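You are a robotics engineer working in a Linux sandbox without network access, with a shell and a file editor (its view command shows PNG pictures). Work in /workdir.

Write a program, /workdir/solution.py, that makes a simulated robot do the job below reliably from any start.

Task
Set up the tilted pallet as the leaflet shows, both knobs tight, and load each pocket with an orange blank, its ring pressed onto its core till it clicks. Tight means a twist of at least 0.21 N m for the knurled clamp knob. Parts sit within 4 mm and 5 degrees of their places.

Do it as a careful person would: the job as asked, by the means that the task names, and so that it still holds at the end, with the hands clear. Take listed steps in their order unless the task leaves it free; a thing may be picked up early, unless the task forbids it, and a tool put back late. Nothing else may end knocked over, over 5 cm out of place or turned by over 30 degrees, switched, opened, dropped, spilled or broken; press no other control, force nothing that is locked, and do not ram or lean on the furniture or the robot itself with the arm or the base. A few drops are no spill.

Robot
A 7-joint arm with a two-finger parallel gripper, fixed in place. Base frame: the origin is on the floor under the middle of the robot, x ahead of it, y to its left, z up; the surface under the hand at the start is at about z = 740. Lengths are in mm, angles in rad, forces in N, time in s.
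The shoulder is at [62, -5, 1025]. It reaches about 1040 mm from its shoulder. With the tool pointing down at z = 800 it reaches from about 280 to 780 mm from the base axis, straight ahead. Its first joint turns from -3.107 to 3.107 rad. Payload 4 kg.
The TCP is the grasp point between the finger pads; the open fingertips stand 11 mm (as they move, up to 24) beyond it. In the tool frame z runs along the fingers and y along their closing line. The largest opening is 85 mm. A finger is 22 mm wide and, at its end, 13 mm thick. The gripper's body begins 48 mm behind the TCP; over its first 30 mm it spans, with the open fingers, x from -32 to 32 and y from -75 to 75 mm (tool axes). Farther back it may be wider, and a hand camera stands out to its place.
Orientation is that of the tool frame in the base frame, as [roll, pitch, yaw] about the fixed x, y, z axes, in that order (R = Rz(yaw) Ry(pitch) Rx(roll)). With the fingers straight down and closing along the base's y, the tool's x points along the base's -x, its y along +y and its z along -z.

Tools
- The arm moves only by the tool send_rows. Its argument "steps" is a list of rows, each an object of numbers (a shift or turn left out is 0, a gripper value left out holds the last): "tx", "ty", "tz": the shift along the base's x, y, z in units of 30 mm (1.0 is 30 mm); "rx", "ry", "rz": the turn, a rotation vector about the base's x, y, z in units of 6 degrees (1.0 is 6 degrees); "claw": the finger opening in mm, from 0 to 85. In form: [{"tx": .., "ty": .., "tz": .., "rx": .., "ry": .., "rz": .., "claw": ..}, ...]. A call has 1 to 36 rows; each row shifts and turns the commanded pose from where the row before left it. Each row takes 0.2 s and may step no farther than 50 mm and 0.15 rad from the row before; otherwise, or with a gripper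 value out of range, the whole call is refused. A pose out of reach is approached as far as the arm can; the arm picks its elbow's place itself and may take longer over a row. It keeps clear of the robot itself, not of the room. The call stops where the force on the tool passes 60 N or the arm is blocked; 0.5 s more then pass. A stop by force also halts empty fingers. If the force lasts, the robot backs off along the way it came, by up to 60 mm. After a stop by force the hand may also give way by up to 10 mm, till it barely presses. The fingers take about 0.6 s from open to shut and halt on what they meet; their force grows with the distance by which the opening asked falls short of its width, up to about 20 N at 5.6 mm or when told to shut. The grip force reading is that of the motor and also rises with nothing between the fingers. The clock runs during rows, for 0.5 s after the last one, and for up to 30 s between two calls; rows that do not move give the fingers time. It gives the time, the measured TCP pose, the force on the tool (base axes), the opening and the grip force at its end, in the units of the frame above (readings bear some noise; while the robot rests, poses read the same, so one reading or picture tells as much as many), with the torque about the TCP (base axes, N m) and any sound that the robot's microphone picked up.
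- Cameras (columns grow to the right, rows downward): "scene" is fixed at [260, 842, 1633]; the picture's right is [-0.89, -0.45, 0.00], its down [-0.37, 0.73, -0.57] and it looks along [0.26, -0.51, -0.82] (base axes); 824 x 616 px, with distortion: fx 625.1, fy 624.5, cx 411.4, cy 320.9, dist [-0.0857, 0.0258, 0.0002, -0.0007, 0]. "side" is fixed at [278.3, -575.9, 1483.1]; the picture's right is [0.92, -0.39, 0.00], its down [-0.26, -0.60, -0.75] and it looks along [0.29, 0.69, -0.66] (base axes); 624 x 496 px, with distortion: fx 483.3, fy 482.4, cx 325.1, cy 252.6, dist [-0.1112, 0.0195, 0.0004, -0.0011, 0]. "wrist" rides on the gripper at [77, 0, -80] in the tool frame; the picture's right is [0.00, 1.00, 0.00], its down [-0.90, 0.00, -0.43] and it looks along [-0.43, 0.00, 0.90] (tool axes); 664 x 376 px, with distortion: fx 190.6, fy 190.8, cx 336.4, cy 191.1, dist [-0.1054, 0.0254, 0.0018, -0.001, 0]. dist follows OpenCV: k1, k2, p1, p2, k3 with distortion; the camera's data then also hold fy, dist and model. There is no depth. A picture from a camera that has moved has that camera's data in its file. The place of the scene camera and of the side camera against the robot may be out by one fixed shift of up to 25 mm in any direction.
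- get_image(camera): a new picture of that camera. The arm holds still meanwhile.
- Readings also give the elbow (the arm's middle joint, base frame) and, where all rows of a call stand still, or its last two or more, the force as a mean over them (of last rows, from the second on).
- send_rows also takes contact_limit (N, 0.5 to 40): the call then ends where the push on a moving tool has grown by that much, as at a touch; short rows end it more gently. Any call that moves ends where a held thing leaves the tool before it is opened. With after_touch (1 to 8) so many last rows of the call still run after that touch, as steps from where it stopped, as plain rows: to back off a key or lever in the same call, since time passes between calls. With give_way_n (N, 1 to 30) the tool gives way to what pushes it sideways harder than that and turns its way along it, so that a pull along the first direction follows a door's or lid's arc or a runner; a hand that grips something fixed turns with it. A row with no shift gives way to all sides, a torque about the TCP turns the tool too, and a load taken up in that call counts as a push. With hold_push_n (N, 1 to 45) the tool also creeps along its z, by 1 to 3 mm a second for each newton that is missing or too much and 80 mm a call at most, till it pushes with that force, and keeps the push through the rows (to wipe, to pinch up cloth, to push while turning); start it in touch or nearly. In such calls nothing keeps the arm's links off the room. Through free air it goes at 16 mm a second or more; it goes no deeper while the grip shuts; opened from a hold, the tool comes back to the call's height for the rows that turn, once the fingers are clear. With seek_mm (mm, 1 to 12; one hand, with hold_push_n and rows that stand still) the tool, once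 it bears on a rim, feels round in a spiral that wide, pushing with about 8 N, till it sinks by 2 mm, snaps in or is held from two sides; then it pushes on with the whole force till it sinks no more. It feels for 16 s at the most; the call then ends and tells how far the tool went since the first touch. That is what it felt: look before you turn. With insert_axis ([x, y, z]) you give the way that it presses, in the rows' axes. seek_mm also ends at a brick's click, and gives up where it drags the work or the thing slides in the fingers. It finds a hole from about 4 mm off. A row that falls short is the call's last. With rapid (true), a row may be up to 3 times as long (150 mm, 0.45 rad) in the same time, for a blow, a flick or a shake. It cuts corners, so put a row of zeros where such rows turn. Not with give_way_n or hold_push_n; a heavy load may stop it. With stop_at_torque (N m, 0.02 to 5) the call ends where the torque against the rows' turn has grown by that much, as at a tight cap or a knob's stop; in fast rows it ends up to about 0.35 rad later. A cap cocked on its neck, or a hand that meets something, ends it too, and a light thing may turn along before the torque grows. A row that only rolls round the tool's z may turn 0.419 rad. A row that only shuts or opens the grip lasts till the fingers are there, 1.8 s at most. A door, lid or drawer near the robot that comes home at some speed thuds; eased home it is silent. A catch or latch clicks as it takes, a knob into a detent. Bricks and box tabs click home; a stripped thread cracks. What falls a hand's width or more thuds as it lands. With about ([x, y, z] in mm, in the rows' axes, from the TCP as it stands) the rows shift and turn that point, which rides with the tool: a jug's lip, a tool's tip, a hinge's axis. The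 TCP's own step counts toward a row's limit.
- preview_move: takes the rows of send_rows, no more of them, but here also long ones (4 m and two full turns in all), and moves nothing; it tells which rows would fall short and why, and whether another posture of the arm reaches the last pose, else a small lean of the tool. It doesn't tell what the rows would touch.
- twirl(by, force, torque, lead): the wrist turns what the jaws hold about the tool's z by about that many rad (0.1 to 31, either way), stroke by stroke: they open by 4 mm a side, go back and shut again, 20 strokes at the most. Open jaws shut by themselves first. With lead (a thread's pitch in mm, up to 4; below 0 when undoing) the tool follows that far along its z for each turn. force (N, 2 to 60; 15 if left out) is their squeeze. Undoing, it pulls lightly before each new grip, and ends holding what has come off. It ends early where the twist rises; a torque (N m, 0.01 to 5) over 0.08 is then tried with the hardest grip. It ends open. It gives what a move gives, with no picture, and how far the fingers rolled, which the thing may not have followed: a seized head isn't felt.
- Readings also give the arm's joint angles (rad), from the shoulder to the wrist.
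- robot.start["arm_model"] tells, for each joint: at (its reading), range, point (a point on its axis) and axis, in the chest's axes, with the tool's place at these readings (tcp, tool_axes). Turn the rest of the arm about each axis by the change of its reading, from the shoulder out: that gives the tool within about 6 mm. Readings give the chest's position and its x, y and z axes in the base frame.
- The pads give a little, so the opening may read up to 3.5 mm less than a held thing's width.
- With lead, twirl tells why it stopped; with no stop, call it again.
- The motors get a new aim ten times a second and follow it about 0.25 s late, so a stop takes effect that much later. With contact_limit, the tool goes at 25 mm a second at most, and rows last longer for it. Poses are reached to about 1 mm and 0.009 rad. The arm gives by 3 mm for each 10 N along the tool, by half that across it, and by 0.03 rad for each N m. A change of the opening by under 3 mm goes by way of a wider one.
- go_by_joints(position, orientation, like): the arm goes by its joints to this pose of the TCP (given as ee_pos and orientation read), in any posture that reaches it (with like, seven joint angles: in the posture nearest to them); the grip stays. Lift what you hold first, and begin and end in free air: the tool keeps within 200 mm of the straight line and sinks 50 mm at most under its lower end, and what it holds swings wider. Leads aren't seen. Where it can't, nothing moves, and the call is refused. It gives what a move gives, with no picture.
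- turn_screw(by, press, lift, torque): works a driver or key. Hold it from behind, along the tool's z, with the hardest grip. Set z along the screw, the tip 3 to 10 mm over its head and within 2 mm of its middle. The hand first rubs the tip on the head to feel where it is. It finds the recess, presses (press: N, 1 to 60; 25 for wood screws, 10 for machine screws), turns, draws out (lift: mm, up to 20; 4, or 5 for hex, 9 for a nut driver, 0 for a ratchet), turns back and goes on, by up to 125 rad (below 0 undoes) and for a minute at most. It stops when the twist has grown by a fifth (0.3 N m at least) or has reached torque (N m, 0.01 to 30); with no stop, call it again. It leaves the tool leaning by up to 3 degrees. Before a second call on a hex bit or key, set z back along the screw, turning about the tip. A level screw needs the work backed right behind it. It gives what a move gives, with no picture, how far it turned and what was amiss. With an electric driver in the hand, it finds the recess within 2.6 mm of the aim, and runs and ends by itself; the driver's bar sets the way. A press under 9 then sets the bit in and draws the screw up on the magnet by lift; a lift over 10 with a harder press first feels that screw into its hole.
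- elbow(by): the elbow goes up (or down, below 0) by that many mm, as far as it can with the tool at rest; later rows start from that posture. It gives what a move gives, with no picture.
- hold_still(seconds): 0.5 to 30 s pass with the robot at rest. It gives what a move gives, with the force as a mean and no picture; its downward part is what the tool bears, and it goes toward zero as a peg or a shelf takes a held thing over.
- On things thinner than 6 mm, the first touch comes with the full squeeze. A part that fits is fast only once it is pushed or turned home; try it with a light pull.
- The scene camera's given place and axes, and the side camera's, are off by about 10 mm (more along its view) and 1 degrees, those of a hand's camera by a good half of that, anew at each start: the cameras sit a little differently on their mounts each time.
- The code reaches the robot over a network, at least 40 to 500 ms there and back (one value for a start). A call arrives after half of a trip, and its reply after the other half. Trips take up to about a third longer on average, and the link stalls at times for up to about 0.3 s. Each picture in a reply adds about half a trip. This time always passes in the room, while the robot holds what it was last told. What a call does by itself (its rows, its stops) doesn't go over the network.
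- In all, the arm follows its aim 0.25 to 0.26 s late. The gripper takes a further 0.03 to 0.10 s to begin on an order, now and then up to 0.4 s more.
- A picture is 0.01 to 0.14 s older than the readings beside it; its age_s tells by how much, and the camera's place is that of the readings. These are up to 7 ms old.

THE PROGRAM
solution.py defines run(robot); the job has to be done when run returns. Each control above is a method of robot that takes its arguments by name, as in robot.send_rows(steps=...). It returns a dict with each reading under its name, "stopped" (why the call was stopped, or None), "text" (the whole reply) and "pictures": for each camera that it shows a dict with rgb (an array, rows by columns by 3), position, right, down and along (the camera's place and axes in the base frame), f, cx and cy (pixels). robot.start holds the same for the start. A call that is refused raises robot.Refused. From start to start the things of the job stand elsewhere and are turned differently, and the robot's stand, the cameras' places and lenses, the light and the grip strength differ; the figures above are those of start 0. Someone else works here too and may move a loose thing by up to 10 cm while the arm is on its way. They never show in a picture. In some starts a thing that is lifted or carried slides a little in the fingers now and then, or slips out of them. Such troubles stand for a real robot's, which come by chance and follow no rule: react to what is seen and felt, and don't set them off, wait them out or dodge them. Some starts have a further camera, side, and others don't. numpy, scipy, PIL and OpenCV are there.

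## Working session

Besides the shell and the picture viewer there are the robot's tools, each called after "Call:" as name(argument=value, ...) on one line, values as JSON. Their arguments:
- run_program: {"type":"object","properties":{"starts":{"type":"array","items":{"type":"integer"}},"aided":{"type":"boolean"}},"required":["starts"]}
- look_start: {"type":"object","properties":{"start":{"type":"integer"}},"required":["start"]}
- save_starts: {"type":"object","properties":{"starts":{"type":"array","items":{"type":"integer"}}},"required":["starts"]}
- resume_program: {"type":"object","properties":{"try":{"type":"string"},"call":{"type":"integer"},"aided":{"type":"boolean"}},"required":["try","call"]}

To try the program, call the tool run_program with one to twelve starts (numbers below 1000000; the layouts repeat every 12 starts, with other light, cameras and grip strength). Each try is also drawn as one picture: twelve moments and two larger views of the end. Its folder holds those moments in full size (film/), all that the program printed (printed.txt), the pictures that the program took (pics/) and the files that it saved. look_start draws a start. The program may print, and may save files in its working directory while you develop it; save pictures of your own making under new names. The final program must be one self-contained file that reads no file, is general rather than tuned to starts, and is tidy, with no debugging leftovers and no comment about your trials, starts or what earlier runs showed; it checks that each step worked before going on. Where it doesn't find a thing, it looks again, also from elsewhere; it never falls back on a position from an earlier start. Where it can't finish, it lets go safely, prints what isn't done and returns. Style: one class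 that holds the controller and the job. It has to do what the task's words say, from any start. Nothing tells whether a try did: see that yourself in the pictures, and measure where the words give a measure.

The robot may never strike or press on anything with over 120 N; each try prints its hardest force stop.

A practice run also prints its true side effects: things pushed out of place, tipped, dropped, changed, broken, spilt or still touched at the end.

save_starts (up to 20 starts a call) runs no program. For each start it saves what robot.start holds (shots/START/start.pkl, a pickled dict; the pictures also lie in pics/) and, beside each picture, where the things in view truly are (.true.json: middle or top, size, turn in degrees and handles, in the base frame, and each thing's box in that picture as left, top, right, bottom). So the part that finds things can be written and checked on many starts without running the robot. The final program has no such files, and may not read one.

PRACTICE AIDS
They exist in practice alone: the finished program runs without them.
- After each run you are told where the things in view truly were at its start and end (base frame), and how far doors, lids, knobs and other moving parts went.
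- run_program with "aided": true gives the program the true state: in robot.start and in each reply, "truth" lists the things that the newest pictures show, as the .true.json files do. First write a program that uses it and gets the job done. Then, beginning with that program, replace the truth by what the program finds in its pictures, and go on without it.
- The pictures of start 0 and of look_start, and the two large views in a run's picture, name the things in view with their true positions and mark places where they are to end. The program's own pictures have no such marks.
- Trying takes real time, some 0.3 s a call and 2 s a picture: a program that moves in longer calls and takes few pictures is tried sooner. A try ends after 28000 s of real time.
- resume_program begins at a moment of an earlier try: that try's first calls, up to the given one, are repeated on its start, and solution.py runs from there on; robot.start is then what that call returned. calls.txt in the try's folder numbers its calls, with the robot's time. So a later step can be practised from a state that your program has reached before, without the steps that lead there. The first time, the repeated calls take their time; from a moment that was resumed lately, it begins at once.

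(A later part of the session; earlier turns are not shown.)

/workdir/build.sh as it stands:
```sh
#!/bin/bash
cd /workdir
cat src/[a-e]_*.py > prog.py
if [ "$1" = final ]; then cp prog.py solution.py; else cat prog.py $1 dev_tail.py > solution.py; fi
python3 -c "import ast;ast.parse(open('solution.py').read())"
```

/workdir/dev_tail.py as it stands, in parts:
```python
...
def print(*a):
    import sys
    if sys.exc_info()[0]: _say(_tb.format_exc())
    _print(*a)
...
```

Call:
run_program(starts=[212,213,214,215,216,217,218,219,220,221,222,223])

```text
start 212: the program ran to its end; ended at 1007 s after 321 calls; force stops 0; side effects: none; picture: runs/021_start212/film.png
truly, at the start (base frame, mm): pocket plate middle [576.0, 240.0, 754.0], turned -92.0 degrees; brass spacer middle [349.0, 64.0, 748.0], turned 92.0 degrees; brass spacer middle [435.0, -163.0, 748.0], turned -144.0 degrees; orange cored blank middle [514.0, -419.0, 766.0], turned -86.0 degrees; orange cored blank middle [543.0, -335.0, 766.0], turned -113.0 degrees; orange cored blank middle [460.0, -526.0, 766.0], turned 6.0 degrees; orange cored blank middle [364.0, -566.0, 766.0], turned 116.0 degrees; orange cored blank middle [664.0, -307.0, 766.0], turned 13.0 degrees; knurled clamp knob middle [455.0, -347.0, 750.0], turned -81.0 degrees; knurled clamp knob middle [676.0, -180.0, 750.0], turned -165.0 degrees; orange blank ring middle [454.0, -655.0, 756.0], turned -85.0 degrees; orange blank ring middle [537.0, -528.0, 756.0], turned -5.0 degrees; orange blank ring middle [380.0, -379.0, 756.0], turned 69.0 degrees; orange blank ring middle [673.0, -617.0, 756.0], turned -77.0 degrees; orange blank ring middle [764.0, -435.0, 756.0], turned 67.0 degrees
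truly, at the end (base frame, mm): pocket plate middle [542.0, -101.0, 811.0], turned -90.0 degrees; brass spacer middle [579.0, 22.0, 799.0], turned 78.0 degrees; brass spacer middle [579.0, -223.0, 799.0], turned -174.0 degrees; orange cored blank middle [511.0, -201.0, 797.0], turned -99.0 degrees; orange cored blank middle [510.0, -1.0, 797.0], turned -81.0 degrees; orange cored blank middle [510.0, -101.0, 797.0], turned 39.0 degrees; orange cored blank middle [574.0, -51.0, 817.0], turned 129.0 degrees; orange cored blank middle [573.0, -151.0, 817.0], turned -18.0 degrees; knurled clamp knob middle [573.0, 22.0, 820.0], turned -75.0 degrees; knurled clamp knob middle [573.0, -222.0, 820.0], turned 124.0 degrees; orange blank ring middle [503.0, -1.0, 822.0], turned -85.0 degrees; orange blank ring middle [565.0, -151.0, 842.0], turned 71.0 degrees; orange blank ring middle [566.0, -51.0, 842.0], turned 84.0 degrees; orange blank ring middle [503.0, -201.0, 823.0], turned 16.0 degrees; orange blank ring middle [502.0, -101.0, 822.0], turned 141.0 degrees; leaflet middle [875.0, -151.0, 873.0], turned -86.0 degrees
The pallet is set up and loaded.
calls 322 real 1243 in calls 1164 seated 15

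start 213: the program ran to its end; ended at 957 s after 285 calls; force stops 0; side effects: none; picture: runs/021_start213/film.png
truly, at the start (base frame, mm): pocket plate middle [239.0, 643.0, 754.0], turned 27.0 degrees; brass spacer middle [364.0, 299.0, 748.0], turned -106.0 degrees; brass spacer middle [164.0, 439.0, 748.0], turned -62.0 degrees; orange cored blank middle [675.0, 279.0, 766.0], turned 179.0 degrees; orange cored blank middle [543.0, 33.0, 766.0], turned -162.0 degrees; orange cored blank middle [851.0, 342.0, 766.0], turned 5.0 degrees; orange cored blank middle [699.0, 129.0, 766.0], turned 53.0 degrees; orange cored blank middle [616.0, 423.0, 766.0], turned 65.0 degrees; knurled clamp knob middle [246.0, 411.0, 750.0], turned -127.0 degrees; knurled clamp knob middle [418.0, 221.0, 750.0], turned 48.0 degrees; orange blank ring middle [460.0, 112.0, 756.0], turned 174.0 degrees; orange blank ring middle [747.0, 230.0, 756.0], turned -41.0 degrees; orange blank ring middle [568.0, 506.0, 756.0], turned 81.0 degrees; orange blank ring middle [564.0, 162.0, 756.0], turned -152.0 degrees; orange blank ring middle [653.0, 54.0, 756.0], turned 2.0 degrees
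truly, at the end (base frame, mm): pocket plate middle [453.0, 383.0, 811.0], turned -45.0 degrees; brass spacer middle [394.0, 496.0, 800.0], turned -90.0 degrees; brass spacer middle [566.0, 323.0, 799.0], turned -105.0 degrees; orange cored blank middle [360.0, 433.0, 797.0], turned -152.0 degrees; orange cored blank middle [510.0, 371.0, 816.0], turned -72.0 degrees; orange cored blank middle [501.0, 290.0, 797.0], turned 66.0 degrees; orange cored blank middle [440.0, 442.0, 817.0], turned 37.0 degrees; orange cored blank middle [430.0, 361.0, 797.0], turned 82.0 degrees; knurled clamp knob middle [562.0, 319.0, 820.0], turned 163.0 degrees; knurled clamp knob middle [389.0, 491.0, 820.0], turned 54.0 degrees; orange blank ring middle [434.0, 436.0, 842.0], turned 173.0 degrees; orange blank ring middle [495.0, 285.0, 822.0], turned -12.0 degrees; orange blank ring middle [425.0, 356.0, 822.0], turned 83.0 degrees; orange blank ring middle [355.0, 427.0, 822.0], turned -106.0 degrees; orange blank ring middle [505.0, 365.0, 842.0], turned 78.0 degrees
The pallet is set up and loaded.
calls 286 real 1140 in calls 1098 seated 15

start 214: the program ran to its end; ended at 943 s after 323 calls; force stops 0; side effects: none; picture: runs/021_start214/film.png
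truly, at the start (base frame, mm): pocket plate middle [243.0, 742.0, 754.0], turned -58.0 degrees; brass spacer middle [230.0, 434.0, 748.0], turned 11.0 degrees; brass spacer middle [288.0, 332.0, 748.0], turned -15.0 degrees; orange cored blank middle [351.0, 302.0, 766.0], turned -67.0 degrees; orange cored blank middle [670.0, 76.0, 766.0], turned 20.0 degrees; orange cored blank middle [546.0, 67.0, 766.0], turned -100.0 degrees; orange cored blank middle [592.0, 153.0, 766.0], turned -163.0 degrees; orange cored blank middle [670.0, 326.0, 766.0], turned 67.0 degrees; knurled clamp knob middle [315.0, 224.0, 750.0], turned 164.0 degrees; knurled clamp knob middle [383.0, 196.0, 750.0], turned 53.0 degrees; orange blank ring middle [615.0, -26.0, 756.0], turned 42.0 degrees; orange blank ring middle [616.0, 423.0, 756.0], turned -67.0 degrees; orange blank ring middle [757.0, 258.0, 756.0], turned 46.0 degrees; orange blank ring middle [774.0, 42.0, 756.0], turned -118.0 degrees; orange blank ring middle [830.0, 122.0, 756.0], turned -179.0 degrees
truly, at the end (base frame, mm): pocket plate middle [453.0, 382.0, 811.0], turned -45.0 degrees; brass spacer middle [567.0, 323.0, 799.0], turned -92.0 degrees; brass spacer middle [394.0, 496.0, 799.0], turned 45.0 degrees; orange cored blank middle [513.0, 369.0, 816.0], turned -21.0 degrees; orange cored blank middle [361.0, 431.0, 797.0], turned 82.0 degrees; orange cored blank middle [432.0, 360.0, 797.0], turned -68.0 degrees; orange cored blank middle [441.0, 440.0, 816.0], turned -179.0 degrees; orange cored blank middle [501.0, 289.0, 796.0], turned 83.0 degrees; knurled clamp knob middle [562.0, 319.0, 820.0], turned 96.0 degrees; knurled clamp knob middle [389.0, 491.0, 820.0], turned 64.0 degrees; orange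 blank ring middle [435.0, 435.0, 842.0], turned 58.0 degrees; orange blank ring middle [356.0, 425.0, 822.0], turned -67.0 degrees; orange blank ring middle [427.0, 355.0, 822.0], turned 30.0 degrees; orange blank ring middle [507.0, 363.0, 842.0], turned -43.0 degrees; orange blank ring middle [496.0, 283.0, 822.0], turned -104.0 degrees
The pallet is set up and loaded.
calls 324 real 1206 in calls 1147 seated 15

start 215: the program ran to its end; ended at 859 s after 263 calls; force stops 0; side effects: none; picture: runs/021_start215/film.png
truly, at the start (base frame, mm): pocket plate middle [60.0, 769.0, 754.0], turned 155.0 degrees; brass spacer middle [161.0, 400.0, 748.0], turned 55.0 degrees; brass spacer middle [281.0, 323.0, 748.0], turned 162.0 degrees; orange cored blank middle [388.0, 184.0, 766.0], turned -40.0 degrees; orange cored blank middle [516.0, 68.0, 766.0], turned -144.0 degrees; orange cored blank middle [582.0, 289.0, 766.0], turned 4.0 degrees; orange cored blank middle [750.0, 174.0, 766.0], turned 73.0 degrees; orange cored blank middle [641.0, 472.0, 766.0], turned 134.0 degrees; knurled clamp knob middle [155.0, 521.0, 750.0], turned -24.0 degrees; knurled clamp knob middle [306.0, 381.0, 750.0], turned 104.0 degrees; orange blank ring middle [551.0, 145.0, 756.0], turned -58.0 degrees; orange blank ring middle [496.0, 228.0, 756.0], turned 14.0 degrees; orange blank ring middle [557.0, 400.0, 756.0], turned -40.0 degrees; orange blank ring middle [642.0, 221.0, 756.0], turned 163.0 degrees; orange blank ring middle [698.0, 382.0, 756.0], turned 71.0 degrees
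truly, at the end (base frame, mm): pocket plate middle [347.0, 489.0, 811.0], turned -45.0 degrees; brass spacer middle [287.0, 602.0, 799.0], turned 56.0 degrees; brass spacer middle [460.0, 429.0, 799.0], turned 147.0 degrees; orange cored blank middle [333.0, 548.0, 816.0], turned 35.0 degrees; orange cored blank middle [253.0, 537.0, 796.0], turned -97.0 degrees; orange cored blank middle [405.0, 476.0, 816.0], turned 66.0 degrees; orange cored blank middle [325.0, 467.0, 797.0], turned 118.0 degrees; orange cored blank middle [396.0, 397.0, 797.0], turned 176.0 degrees; knurled clamp knob middle [456.0, 425.0, 820.0], turned -43.0 degrees; knurled clamp knob middle [283.0, 597.0, 820.0], turned 98.0 degrees; orange blank ring middle [328.0, 542.0, 842.0], turned 32.0 degrees; orange blank ring middle [399.0, 471.0, 842.0], turned 59.0 degrees; orange blank ring middle [319.0, 461.0, 822.0], turned 35.0 degrees; orange blank ring middle [248.0, 531.0, 822.0], turned -168.0 degrees; orange blank ring middle [390.0, 391.0, 822.0], turned 131.0 degrees; leaflet middle [497.0, 745.0, 873.0], turned -51.0 degrees
The pallet is set up and loaded.
calls 264 real 1037 in calls 995 seated 15

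start 216: the program ran to its end; ended at 959 s after 290 calls; force stops 0; side effects: none; picture: runs/021_start216/film.png
truly, at the start (base frame, mm): pocket plate middle [625.0, 566.0, 754.0], turned -75.0 degrees; brass spacer middle [503.0, 152.0, 748.0], turned 5.0 degrees; brass spacer middle [674.0, -17.0, 748.0], turned 161.0 degrees; orange cored blank middle [500.0, 218.0, 766.0], turned 179.0 degrees; orange cored blank middle [769.0, -60.0, 766.0], turned 77.0 degrees; orange cored blank middle [473.0, -151.0, 766.0], turned 56.0 degrees; orange cored blank middle [510.0, 37.0, 766.0], turned -170.0 degrees; orange cored blank middle [798.0, 150.0, 766.0], turned -177.0 degrees; knurled clamp knob middle [490.0, 344.0, 750.0], turned 133.0 degrees; knurled clamp knob middle [463.0, 290.0, 750.0], turned 7.0 degrees; orange blank ring middle [745.0, -148.0, 756.0], turned -125.0 degrees; orange blank ring middle [587.0, -47.0, 756.0], turned -71.0 degrees; orange blank ring middle [724.0, -283.0, 756.0], turned 33.0 degrees; orange blank ring middle [617.0, -213.0, 756.0], turned 158.0 degrees; orange blank ring middle [470.0, -241.0, 756.0], turned 7.0 degrees
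truly, at the end (base frame, mm): pocket plate middle [642.0, 200.0, 811.0], turned -90.0 degrees; brass spacer middle [679.0, 77.0, 799.0], turned -71.0 degrees; brass spacer middle [679.0, 322.0, 799.0], turned -169.0 degrees; orange cored blank middle [674.0, 251.0, 817.0], turned -149.0 degrees; orange cored blank middle [611.0, 200.0, 797.0], turned 92.0 degrees; orange cored blank middle [610.0, 300.0, 797.0], turned 125.0 degrees; orange cored blank middle [673.0, 150.0, 817.0], turned -123.0 degrees; orange cored blank middle [611.0, 101.0, 797.0], turned -162.0 degrees; knurled clamp knob middle [673.0, 322.0, 820.0], turned 90.0 degrees; knurled clamp knob middle [673.0, 78.0, 820.0], turned -96.0 degrees; orange blank ring middle [603.0, 200.0, 822.0], turned -94.0 degrees; orange blank ring middle [666.0, 150.0, 842.0], turned -43.0 degrees; orange blank ring middle [603.0, 101.0, 822.0], turned 79.0 degrees; orange blank ring middle [602.0, 300.0, 822.0], turned 173.0 degrees; orange blank ring middle [666.0, 251.0, 842.0], turned 98.0 degrees
The pallet is set up and loaded.
calls 291 real 1098 in calls 1043 seated 15

start 217: the program ran to its end; ended at 991 s after 299 calls; force stops 0; side effects: none; picture: runs/021_start217/film.png
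truly, at the start (base frame, mm): pocket plate middle [101.0, 613.0, 754.0], turned -123.0 degrees; brass spacer middle [124.0, 368.0, 748.0], turned -42.0 degrees; brass spacer middle [265.0, 335.0, 748.0], turned 15.0 degrees; orange cored blank middle [558.0, -50.0, 766.0], turned 100.0 degrees; orange cored blank middle [534.0, 226.0, 766.0], turned 9.0 degrees; orange cored blank middle [634.0, -7.0, 766.0], turned 43.0 degrees; orange cored blank middle [767.0, 3.0, 766.0], turned -110.0 degrees; orange cored blank middle [808.0, 188.0, 766.0], turned -55.0 degrees; knurled clamp knob middle [281.0, 236.0, 750.0], turned 103.0 degrees; knurled clamp knob middle [552.0, 393.0, 750.0], turned -116.0 degrees; orange blank ring middle [568.0, 84.0, 756.0], turned -62.0 degrees; orange blank ring middle [758.0, 322.0, 756.0], turned -155.0 degrees; orange blank ring middle [699.0, 218.0, 756.0], turned -179.0 degrees; orange blank ring middle [733.0, 122.0, 756.0], turned 165.0 degrees; orange blank ring middle [388.0, 125.0, 756.0], turned 41.0 degrees
truly, at the end (base frame, mm): pocket plate middle [383.0, 383.0, 811.0], turned -45.0 degrees; brass spacer middle [495.0, 323.0, 799.0], turned -85.0 degrees; brass spacer middle [322.0, 496.0, 799.0], turned 14.0 degrees; orange cored blank middle [290.0, 432.0, 797.0], turned 173.0 degrees; orange cored blank middle [441.0, 370.0, 817.0], turned 70.0 degrees; orange cored blank middle [370.0, 441.0, 817.0], turned 42.0 degrees; orange cored blank middle [361.0, 362.0, 797.0], turned -66.0 degrees; orange cored blank middle [432.0, 290.0, 797.0], turned 36.0 degrees; knurled clamp knob middle [318.0, 491.0, 820.0], turned 97.0 degrees; knurled clamp knob middle [491.0, 319.0, 820.0], turned -153.0 degrees; orange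 blank ring middle [284.0, 426.0, 822.0], turned -33.0 degrees; orange blank ring middle [426.0, 284.0, 822.0], turned -95.0 degrees; orange blank ring middle [364.0, 435.0, 842.0], turned 180.0 degrees; orange blank ring middle [435.0, 365.0, 842.0], turned -135.0 degrees; orange blank ring middle [355.0, 356.0, 822.0], turned 72.0 degrees; leaflet middle [574.0, 641.0, 873.0], turned -35.0 degrees
The pallet is set up and loaded.
calls 300 real 1150 in calls 1109 seated 15

start 218: the program ran to its end; ended at 927 s after 272 calls; force stops 0; side effects: none; picture: runs/021_start218/film.png
truly, at the start (base frame, mm): pocket plate middle [543.0, 538.0, 754.0], turned -5.0 degrees; brass spacer middle [358.0, 150.0, 748.0], turned 150.0 degrees; brass spacer middle [473.0, -31.0, 748.0], turned 54.0 degrees; orange cored blank middle [338.0, -135.0, 766.0], turned 100.0 degrees; orange cored blank middle [424.0, 81.0, 766.0], turned -50.0 degrees; orange cored blank middle [483.0, -274.0, 766.0], turned 89.0 degrees; orange cored blank middle [799.0, -46.0, 766.0], turned -100.0 degrees; orange cored blank middle [681.0, -95.0, 766.0], turned -50.0 degrees; knurled clamp knob middle [425.0, 360.0, 750.0], turned 45.0 degrees; knurled clamp knob middle [341.0, 236.0, 750.0], turned -59.0 degrees; orange blank ring middle [386.0, -252.0, 756.0], turned -22.0 degrees; orange blank ring middle [556.0, -74.0, 756.0], turned -108.0 degrees; orange blank ring middle [644.0, -191.0, 756.0], turned -178.0 degrees; orange blank ring middle [502.0, -177.0, 756.0], turned -169.0 degrees; orange blank ring middle [702.0, -274.0, 756.0], turned 23.0 degrees
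truly, at the end (base frame, mm): pocket plate middle [541.0, 200.0, 811.0], turned -90.0 degrees; brass spacer middle [579.0, 77.0, 799.0], turned 149.0 degrees; brass spacer middle [579.0, 322.0, 799.0], turned 84.0 degrees; orange cored blank middle [510.0, 300.0, 797.0], turned 144.0 degrees; orange cored blank middle [573.0, 249.0, 816.0], turned -6.0 degrees; orange cored blank middle [573.0, 149.0, 816.0], turned 163.0 degrees; orange cored blank middle [509.0, 100.0, 797.0], turned -142.0 degrees; orange cored blank middle [510.0, 200.0, 797.0], turned -20.0 degrees; knurled clamp knob middle [573.0, 78.0, 820.0], turned 21.0 degrees; knurled clamp knob middle [573.0, 322.0, 820.0], turned -96.0 degrees; orange blank ring middle [502.0, 200.0, 822.0], turned 54.0 degrees; orange blank ring middle [565.0, 149.0, 842.0], turned -64.0 degrees; orange blank ring middle [565.0, 249.0, 842.0], turned -102.0 degrees; orange blank ring middle [502.0, 300.0, 822.0], turned -137.0 degrees; orange blank ring middle [501.0, 100.0, 822.0], turned 69.0 degrees
The pallet is set up and loaded.
calls 273 real 1104 in calls 1064 seated 15

start 219: the program ran to its end; ended at 883 s after 282 calls; force stops 0; side effects: none; picture: runs/021_start219/film.png
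truly, at the start (base frame, mm): pocket plate middle [139.0, 651.0, 754.0], turned -97.0 degrees; brass spacer middle [229.0, 481.0, 748.0], turned 119.0 degrees; brass spacer middle [332.0, 558.0, 748.0], turned -69.0 degrees; orange cored blank middle [453.0, 111.0, 766.0], turned 77.0 degrees; orange cored blank middle [655.0, 275.0, 766.0], turned 133.0 degrees; orange cored blank middle [635.0, 49.0, 766.0], turned -154.0 degrees; orange cored blank middle [659.0, 154.0, 766.0], turned 8.0 degrees; orange cored blank middle [711.0, 358.0, 766.0], turned 167.0 degrees; knurled clamp knob middle [329.0, 308.0, 750.0], turned -140.0 degrees; knurled clamp knob middle [431.0, 251.0, 750.0], turned 26.0 degrees; orange blank ring middle [533.0, 30.0, 756.0], turned -157.0 degrees; orange blank ring middle [544.0, 170.0, 756.0], turned 87.0 degrees; orange blank ring middle [513.0, 528.0, 756.0], turned -76.0 degrees; orange blank ring middle [771.0, 62.0, 756.0], turned 2.0 degrees; orange blank ring middle [770.0, 235.0, 756.0], turned -161.0 degrees
truly, at the end (base frame, mm): pocket plate middle [453.0, 383.0, 811.0], turned -45.0 degrees; brass spacer middle [394.0, 495.0, 799.0], turned 54.0 degrees; brass spacer middle [566.0, 323.0, 799.0], turned 170.0 degrees; orange cored blank middle [511.0, 371.0, 817.0], turned 152.0 degrees; orange cored blank middle [431.0, 362.0, 797.0], turned 162.0 degrees; orange cored blank middle [361.0, 432.0, 797.0], turned -93.0 degrees; orange cored blank middle [440.0, 441.0, 816.0], turned -9.0 degrees; orange cored blank middle [502.0, 291.0, 797.0], turned -163.0 degrees; knurled clamp knob middle [389.0, 491.0, 820.0], turned -148.0 degrees; knurled clamp knob middle [562.0, 319.0, 820.0], turned -14.0 degrees;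 orange blank ring middle [434.0, 436.0, 842.0], turned -175.0 degrees; orange blank ring middle [505.0, 366.0, 842.0], turned 103.0 degrees; orange blank ring middle [426.0, 356.0, 822.0], turned -74.0 degrees; orange blank ring middle [355.0, 426.0, 822.0], turned 47.0 degrees; orange blank ring middle [496.0, 285.0, 822.0], turned -115.0 degrees
The pallet is set up and loaded.
calls 283 real 1062 in calls 1021 seated 15

start 220: the program ran to its end; ended at 825 s after 257 calls; force stops 0; side effects: none; picture: runs/021_start220/film.png
truly, at the start (base frame, mm): pocket plate middle [148.0, 733.0, 754.0], turned -21.0 degrees; brass spacer middle [480.0, 558.0, 748.0], turned -89.0 degrees; brass spacer middle [528.0, 543.0, 748.0], turned 107.0 degrees; orange cored blank middle [209.0, 464.0, 766.0], turned 139.0 degrees; orange cored blank middle [599.0, 224.0, 766.0], turned 10.0 degrees; orange cored blank middle [699.0, 187.0, 766.0], turned 142.0 degrees; orange cored blank middle [831.0, 310.0, 766.0], turned 2.0 degrees; orange cored blank middle [602.0, 446.0, 766.0], turned -159.0 degrees; knurled clamp knob middle [292.0, 326.0, 750.0], turned 108.0 degrees; knurled clamp knob middle [251.0, 399.0, 750.0], turned 65.0 degrees; orange blank ring middle [523.0, 55.0, 756.0], turned 71.0 degrees; orange blank ring middle [692.0, 346.0, 756.0], turned 147.0 degrees; orange blank ring middle [620.0, 98.0, 756.0], turned 11.0 degrees; orange blank ring middle [442.0, 152.0, 756.0], turned 105.0 degrees; orange blank ring middle [506.0, 260.0, 756.0], turned -148.0 degrees
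truly, at the end (base frame, mm): pocket plate middle [383.0, 454.0, 811.0], turned -45.0 degrees; brass spacer middle [323.0, 567.0, 800.0], turned 136.0 degrees; orange cored blank middle [291.0, 502.0, 797.0], turned 141.0 degrees; orange cored blank middle [441.0, 441.0, 817.0], turned 71.0 degrees; orange cored blank middle [370.0, 511.0, 816.0], turned -128.0 degrees; orange cored blank middle [432.0, 361.0, 797.0], turned 95.0 degrees; orange cored blank middle [362.0, 432.0, 797.0], turned -144.0 degrees; knurled clamp knob middle [318.0, 562.0, 820.0], turned 84.0 degrees; knurled clamp knob middle [491.0, 390.0, 820.0], turned -5.0 degrees; orange blank ring middle [285.0, 497.0, 822.0], turned 116.0 degrees; orange blank ring middle [426.0, 355.0, 822.0], turned 161.0 degrees; orange blank ring middle [364.0, 506.0, 842.0], turned 10.0 degrees; orange blank ring middle [436.0, 435.0, 842.0], turned 164.0 degrees; orange blank ring middle [356.0, 426.0, 822.0], turned -72.0 degrees
The pallet is set up and loaded.
calls 258 real 971 in calls 933 seated 15

start 221: the program ran to its end; ended at 857 s after 262 calls; force stops 0; side effects: none; picture: runs/021_start221/film.png
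truly, at the start (base frame, mm): pocket plate middle [31.0, 681.0, 754.0], turned -147.0 degrees; brass spacer middle [117.0, 564.0, 748.0], turned -127.0 degrees; brass spacer middle [447.0, 593.0, 748.0], turned 49.0 degrees; orange cored blank middle [402.0, 142.0, 766.0], turned -112.0 degrees; orange cored blank middle [723.0, 93.0, 766.0], turned -87.0 degrees; orange cored blank middle [514.0, 110.0, 766.0], turned 65.0 degrees; orange cored blank middle [534.0, 259.0, 766.0], turned 93.0 degrees; orange cored blank middle [572.0, 435.0, 766.0], turned 177.0 degrees; knurled clamp knob middle [80.0, 422.0, 750.0], turned -160.0 degrees; knurled clamp knob middle [439.0, 522.0, 750.0], turned 28.0 degrees; orange blank ring middle [592.0, 53.0, 756.0], turned 125.0 degrees; orange blank ring middle [307.0, 258.0, 756.0], turned -45.0 degrees; orange blank ring middle [756.0, 338.0, 756.0], turned -103.0 degrees; orange blank ring middle [616.0, 154.0, 756.0], turned 159.0 degrees; orange blank ring middle [648.0, 273.0, 756.0], turned 30.0 degrees
truly, at the end (base frame, mm): pocket plate middle [312.0, 454.0, 811.0], turned -45.0 degrees; brass spacer middle [252.0, 567.0, 799.0], turned -158.0 degrees; brass spacer middle [425.0, 393.0, 799.0], turned 53.0 degrees; orange cored blank middle [360.0, 361.0, 797.0], turned -95.0 degrees; orange cored blank middle [291.0, 432.0, 797.0], turned -42.0 degrees; orange cored blank middle [299.0, 512.0, 816.0], turned 154.0 degrees; orange cored blank middle [370.0, 441.0, 816.0], turned 153.0 degrees; orange cored blank middle [220.0, 503.0, 797.0], turned -169.0 degrees; knurled clamp knob middle [248.0, 562.0, 820.0], turned 164.0 degrees; knurled clamp knob middle [420.0, 389.0, 820.0], turned 2.0 degrees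; orange blank ring middle [215.0, 498.0, 823.0], turned 169.0 degrees; orange blank ring middle [285.0, 426.0, 822.0], turned -16.0 degrees; orange blank ring middle [355.0, 355.0, 822.0], turned -27.0 degrees; orange blank ring middle [294.0, 506.0, 842.0], turned -110.0 degrees; orange blank ring middle [364.0, 436.0, 842.0], turned 76.0 degrees
The pallet is set up and loaded.
calls 263 real 1004 in calls 963 seated 15

start 222: the program ran to its end; ended at 937 s after 285 calls; force stops 0; side effects: none; picture: runs/021_start222/film.png
truly, at the start (base frame, mm): pocket plate middle [598.0, 574.0, 754.0], turned 98.0 degrees; brass spacer middle [741.0, 332.0, 748.0], turned -176.0 degrees; brass spacer middle [400.0, -121.0, 748.0], turned -138.0 degrees; orange cored blank middle [374.0, 42.0, 766.0], turned -13.0 degrees; orange cored blank middle [562.0, -48.0, 766.0], turned -4.0 degrees; orange cored blank middle [383.0, -211.0, 766.0], turned 24.0 degrees; orange cored blank middle [665.0, 112.0, 766.0], turned -47.0 degrees; orange cored blank middle [656.0, -14.0, 766.0], turned -4.0 degrees; knurled clamp knob middle [448.0, 295.0, 750.0], turned 2.0 degrees; knurled clamp knob middle [426.0, 350.0, 750.0], turned 31.0 degrees; orange blank ring middle [378.0, -45.0, 756.0], turned -80.0 degrees; orange blank ring middle [459.0, -19.0, 756.0], turned -7.0 degrees; orange blank ring middle [845.0, -140.0, 756.0], turned -72.0 degrees; orange blank ring middle [535.0, -154.0, 756.0], turned -160.0 degrees; orange blank ring middle [627.0, -150.0, 756.0], turned -164.0 degrees; leaflet middle [868.0, 292.0, 873.0], turned -90.0 degrees
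truly, at the end (base frame, mm): pocket plate middle [541.0, 200.0, 811.0], turned -90.0 degrees; brass spacer middle [579.0, 78.0, 799.0], turned 139.0 degrees; brass spacer middle [579.0, 322.0, 799.0], turned -64.0 degrees; orange cored blank middle [573.0, 150.0, 816.0], turned 20.0 degrees; orange cored blank middle [574.0, 249.0, 817.0], turned 71.0 degrees; orange cored blank middle [511.0, 300.0, 797.0], turned 68.0 degrees; orange cored blank middle [510.0, 100.0, 797.0], turned -34.0 degrees; orange cored blank middle [510.0, 200.0, 797.0], turned 26.0 degrees; knurled clamp knob middle [573.0, 78.0, 820.0], turned 174.0 degrees; knurled clamp knob middle [573.0, 322.0, 820.0], turned 15.0 degrees; orange blank ring middle [503.0, 300.0, 822.0], turned -66.0 degrees; orange blank ring middle [502.0, 200.0, 822.0], turned -7.0 degrees; orange blank ring middle [502.0, 100.0, 822.0], turned 19.0 degrees; orange blank ring middle [565.0, 150.0, 842.0], turned -114.0 degrees; orange blank ring middle [566.0, 249.0, 842.0], turned -89.0 degrees; leaflet middle [868.0, 292.0, 873.0], turned -90.0 degrees
The pallet is set up and loaded.
calls 286 real 1114 in calls 1076 seated 15

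start 223: the program ran to its end; ended at 840 s after 277 calls; force stops 0; side effects: none; picture: runs/021_start223/film.png
truly, at the start (base frame, mm): pocket plate middle [189.0, 655.0, 754.0], turned -45.0 degrees; brass spacer middle [450.0, 337.0, 748.0], turned 175.0 degrees; brass spacer middle [248.0, 445.0, 748.0], turned -164.0 degrees; orange cored blank middle [450.0, 221.0, 766.0], turned 173.0 degrees; orange cored blank middle [810.0, 311.0, 766.0], turned 155.0 degrees; orange cored blank middle [753.0, 103.0, 766.0], turned 38.0 degrees; orange cored blank middle [738.0, 240.0, 766.0], turned 103.0 degrees; orange cored blank middle [691.0, -25.0, 766.0], turned 173.0 degrees; knurled clamp knob middle [273.0, 390.0, 750.0], turned 11.0 degrees; knurled clamp knob middle [626.0, 249.0, 750.0], turned -73.0 degrees; orange blank ring middle [648.0, 56.0, 756.0], turned -39.0 degrees; orange blank ring middle [535.0, 166.0, 756.0], turned -11.0 degrees; orange blank ring middle [617.0, 539.0, 756.0], turned 101.0 degrees; orange blank ring middle [880.0, 105.0, 756.0], turned 140.0 degrees; orange blank ring middle [754.0, 407.0, 756.0], turned -95.0 degrees
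truly, at the end (base frame, mm): pocket plate middle [489.0, 418.0, 811.0], turned -45.0 degrees; brass spacer middle [602.0, 358.0, 799.0], turned 158.0 degrees; brass spacer middle [429.0, 531.0, 799.0], turned 180.0 degrees; orange cored blank middle [476.0, 476.0, 817.0], turned 142.0 degrees; orange cored blank middle [538.0, 326.0, 797.0], turned -145.0 degrees; orange cored blank middle [467.0, 396.0, 797.0], turned 68.0 degrees; orange cored blank middle [396.0, 467.0, 797.0], turned 148.0 degrees; orange cored blank middle [547.0, 406.0, 817.0], turned -95.0 degrees; knurled clamp knob middle [424.0, 527.0, 820.0], turned -15.0 degrees; knurled clamp knob middle [597.0, 354.0, 820.0], turned -64.0 degrees; orange blank ring middle [541.0, 400.0, 842.0], turned 36.0 degrees; orange blank ring middle [471.0, 470.0, 842.0], turned -12.0 degrees; orange blank ring middle [391.0, 462.0, 822.0], turned 102.0 degrees; orange blank ring middle [532.0, 320.0, 822.0], turned -129.0 degrees; orange blank ring middle [461.0, 390.0, 822.0], turned -36.0 degrees
The pallet is set up and loaded.
calls 278 real 1041 in calls 983 seated 15
```

```bash
cd /workdir && mkdir -p src_021 && cp src/*.py src_021/ && cp solution.py solution_dev021.py && python3 an.py 021 125; grep -n "spacer" runs/021_start220/trace.txt | cut -c1-150
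```

```text
#### 021_start212 calls 322 real 1243 in calls 1164 seated 15
plate0  #59 check_hold -> None [-0.8 0.5 -0.9 -0.1 5.1 -0.1] share 0.87 n 124
core0  #123 examine core -> core[ 358.2 -488.8 740.3] near [ 377.8 -484. 762.3] tilt 0
core0  #121 search core -> True 
core0  #120 recover -> None 
core0  #139 check_hold -> None [-0.3 0.2 -0.6 -0.1 -0.4 0. ] share 0.53 n 16
core1  #156 check_hold -> None [ 0.1 0.1 -0.3 -0.1 -0.5 -0. ] share 0.40 n 12
core2  #174 check_hold -> None [ 0.9 0.4 4. -0.3 -1. -0. ] share 0.94 n 29
ring1  #235 find_seated ring -> [ 570.4 -151.6 828. ] [ 0.4 0.1 -0. ] share 0.38 n 15
ring4  #275 send_rows [] [376.3 100.3 30.1] w 0.0 row 11: the held thing left the too []
ring4  #275 go [ 481.2 -204.5 875.7] -> False 
ring4  #279 examine ring -> ring[ 642.8 -534.8 772.8] near [ 641.9 -533. 762.3] tilt 179
ring4  #277 search ring -> True 
ring4  #276 recover -> None 
ring4  #291 set_down [ 507.4 -201.7 808.4] -> ring[ 573.8 -462.9 782.3] 
ring4  #295 examine ring -> ring[ 540.4 -442.8 740.3] near [ 565.2 -455.2 771.1] tilt 0
#### 021_start213 calls 286 real 1140 in calls 1098 seated 15
plate0  #64 check_hold -> None [-0.2 -0.2 -1.6 0.1 -0.1 -0.2] share 0.89 n 108
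#### 021_start214 calls 324 real 1206 in calls 1147 seated 15
spacer0  #28 see_again spacer[230.9 433.5 740.1] -> spacer[270.9 475.8 740.1] 
plate0  #69 check_hold -> None [-1.9 -0. 3.5 -0.2 -0.5 -0.4] share 0.89 n 139
core0  #131 send_rows [] [-22.8 -72.8 115.6] w 0.0 row 7: the held thing left the tool []
core0  #131 go [425. 423.2 893.2] -> False 
core0  #143 examine core -> core[320.8 331. 740.1] near [344.9 320.3 762.1] tilt 0
core0  #133 search core -> True 
core0  #132 recover -> None 
#### 021_start215 calls 264 real 1037 in calls 995 seated 15
plate0  #56 check_hold -> None [-0.8 1.6 -2.3 0.1 -0.2 0.1] share 0.80 n 119
core1  #130 check_hold -> None [ 0.4 -0.2 3.3 0.2 -2.1 0. ] share 0.71 n 22
#### 021_start216 calls 291 real 1098 in calls 1043 seated 15
core2  #156 examine core -> core[ 477.8 -136. 740. ] near [ 476.5 -124.5 762. ] tilt 0
core2  #148 search core -> True 
core2  #147 recover -> None 
#### 021_start217 calls 300 real 1150 in calls 1109 seated 15
  #1 survey -> None [389. 389.6 782.5] table 740.2 mount [-2.1 4.1 -5.9] ['c', 'c', 'c', 'c', 'k', 'k', 'r', 'r', 'r', 'r', 'r
core2  #164 see_again core[558. -49.4 740.2] -> core[ 621.6 -102.8 740.2] 
#### 021_start218 calls 273 real 1104 in calls 1064 seated 15
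#### 021_start219 calls 283 real 1062 in calls 1021 seated 15
core0  #129 check_hold -> None [ 0.3 -0. 0.2 0. 0.3 -0. ] share 0.48 n 14
ring0  #206 see_again ring[533.5 30.1 739.2] -> ring[526.4 89.1 739.2] 
#### 021_start220 calls 258 real 971 in calls 933 seated 15
#### 021_start221 calls 263 real 1004 in calls 963 seated 15
knob0  #71 check_hold -> None [-0.3 -0.3 -0.4 0. 0.4 -0. ] share 0.59 n 16
#### 021_start222 calls 286 real 1114 in calls 1076 seated 15
#### 021_start223 calls 278 real 1041 in calls 983 seated 15
2:== fit ('spacer', 0) t 36.9
3:  #20 see_again spacer[528.  542.8 740. ] -> spacer[528.  542.7 739.7] 
4:  #21 take spacer[528.  542.7 739.7] -> True lean 7 roll -19 w 17.9 tilt 0 ready True
8:  #32 find_seated spacer -> [324.9 568.3 792. ] [ 0.2 -0.3  0. ] share 0.62 n 25
9:== fit ('spacer', 1) t 70.0
10:  #33 see_again spacer[480.4 557.3 740. ] -> spacer[480.3 557.8 739.7] 
11:  #34 take spacer[480.3 557.8 739.7] -> True lean 0 roll -8 w 18.3 tilt 0 ready True
15:  #49 find_seated spacer -> [498.2 395.1 792. ] [-0.2 -0.1  0. ] share 0.70 n 28
```

```bash
cd /workdir && grep -c snap runs/021_start2*/trace.txt | tr '\n' ' '; echo; grep -c "rose to the torque" runs/021_start2*/trace.txt | tr '\n' ' '; echo; python3 -c "
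import cv2
im=cv2.imread('runs/021_start220/film.png'); print(im.shape)"
```

```text
runs/021_start212/trace.txt:5 runs/021_start213/trace.txt:5 runs/021_start214/trace.txt:5 runs/021_start215/trace.txt:5 runs/021_start216/trace.txt:5 runs/021_start217/trace.txt:5 runs/021_start218/trace.txt:5 runs/021_start219/trace.txt:5 runs/021_start220/trace.txt:5 runs/021_start221/trace.txt:5 runs/021_start222/trace.txt:5 runs/021_start223/trace.txt:5 
runs/021_start212/trace.txt:2 runs/021_start213/trace.txt:2 runs/021_start214/trace.txt:2 runs/021_start215/trace.txt:2 runs/021_start216/trace.txt:2 runs/021_start217/trace.txt:2 runs/021_start218/trace.txt:2 runs/021_start219/trace.txt:2 runs/021_start220/trace.txt:2 runs/021_start221/trace.txt:2 runs/021_start222/trace.txt:2 runs/021_start223/trace.txt:2 
(1000, 1280, 3)
```

View /workdir/runs/021_start220/film.png

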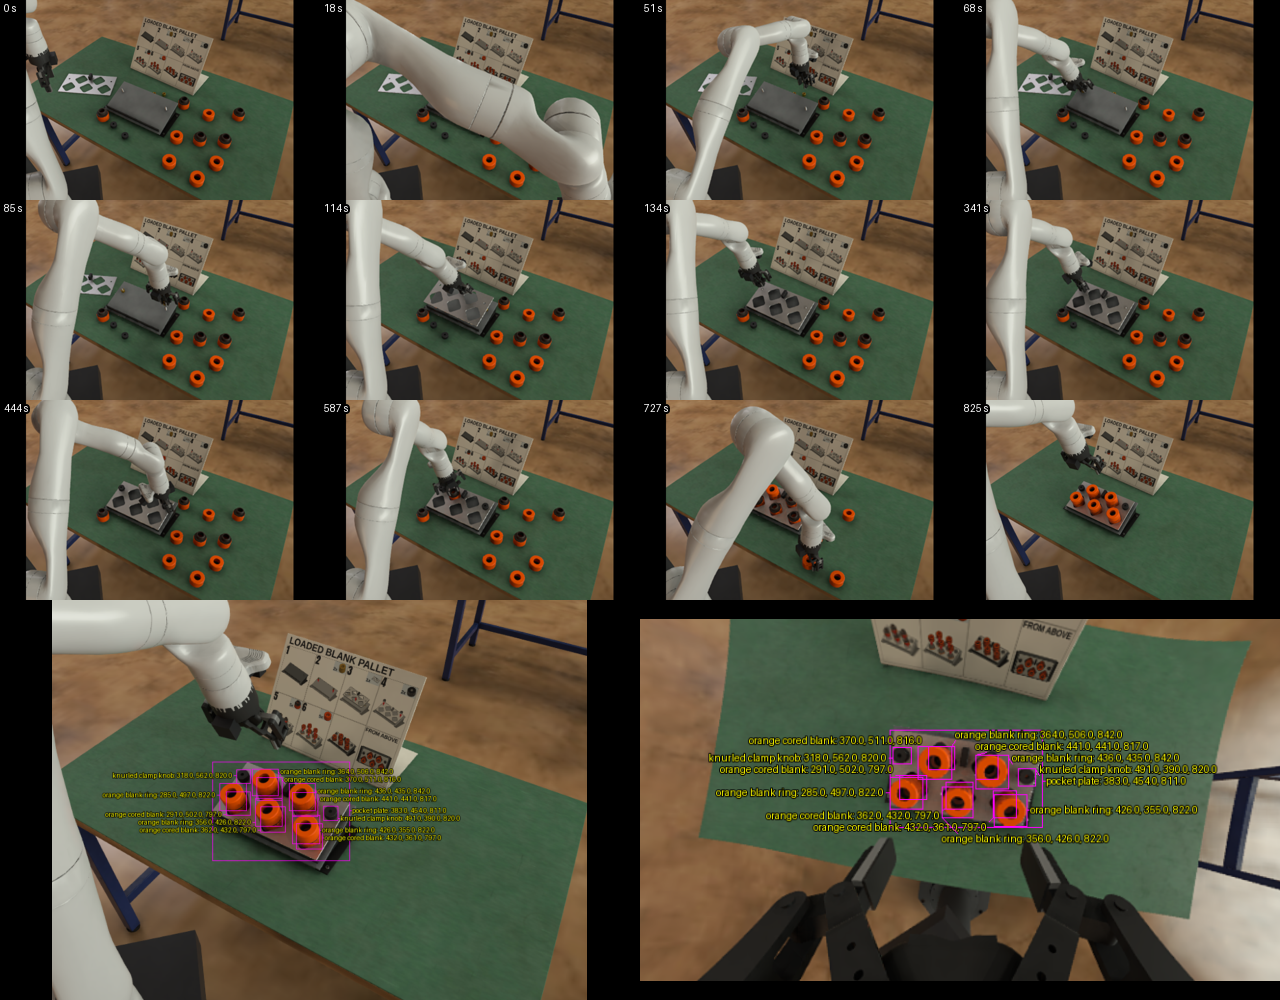

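```bash
cd /workdir && ./build.sh final && wc -l solution.py && grep -nEi "open\(|pickle|truth|dbg|debug|trial|start [0-9]|print\(|^class |imwrite" solution.py; grep -nE "^\s*#" solution.py | cut -c1-150; python3 - <<'E'
import ast,re
src=open('/workdir/solution.py').read(); t=ast.parse(src)
names=[n.name for n in ast.walk(t) if isinstance(n,ast.FunctionDef)]+[x.id for n in t.body if isinstance(n,ast.Assign) for tg in n.targets for x in ast.walk(tg) if isinstance(x,ast.Name)]+[a.asname or a.name for n in t.body if isinstance(n,(ast.Import,ast.ImportFrom)) for a in n.names]
print('unused:',[n for n in set(names) if len(re.findall(r'\b'+n+r'\b',src))<2])
E
md5sum solution.py
```

```text
1525 solution.py
413:        def misses(trial):
414:            poses = [pose_of(trial) for pose_of, _ in models]
417:                camera = compose(view.given, mount(trial)) if mount else view.camera
420:            return np.concatenate(out) + trial[-1]
584:class PalletLoader:
1515:            print(f"Stopped: {trouble}.")
1519:            print(f"The hand isn't clear: {trouble}.")
1521:        print("Not done: " + ", ".join(left) + "." if left else "The pallet is set up and loaded.")
23:# The arm: its links, shoulder to wrist at least and at most, the wrist's bend and roll at most.
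27:# The hand looks from STAND_OFF before a grasp, and holds a part HOVER over its place for a look.
30:# The pallet and what goes on it.
39:# A knob is turned till the twist is KNOB_TWIST; where the fingers slip first, KNOB_TIGHT will do.
42:# Each kind of part: its radius and height; the width where it is gripped and the fingertips' least height
43:# there; its places on the pallet, how far over them it can first touch, and the push that ends its way down;
44:# and the test that tells its edge from whatever lies behind it.
64:# What marks a standing part seen from above: (height, inner and outer radius, colour, least and most share).
74:# The round parts as stacked cylinders from the foot up: (radius, bottom, top, colour).
82:# Where the pallet is looked at from: the TCP's x, y and height, the tool's yaw and lean.
85:# How a fallen part is looked at: the tool's yaw, from straight outward, and its lean.
87:# Where the table is searched from: degrees round the shoulder from the pallet, and the radius.
91:# ---------------------------------------------------------------- geometry
212:# ---------------------------------------------------------------- outlines
282:# ---------------------------------------------------------------- pictures
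597:    # ------------------------------------------------------------ the arm
727:    # ------------------------------------------------------------ what is where
1115:    # ------------------------------------------------------------ planning
1256:    # ------------------------------------------------------------ handling
unused: ['__init__']
3a5c58e8f3a96d41f9a5a64c7af172e7  solution.py
```

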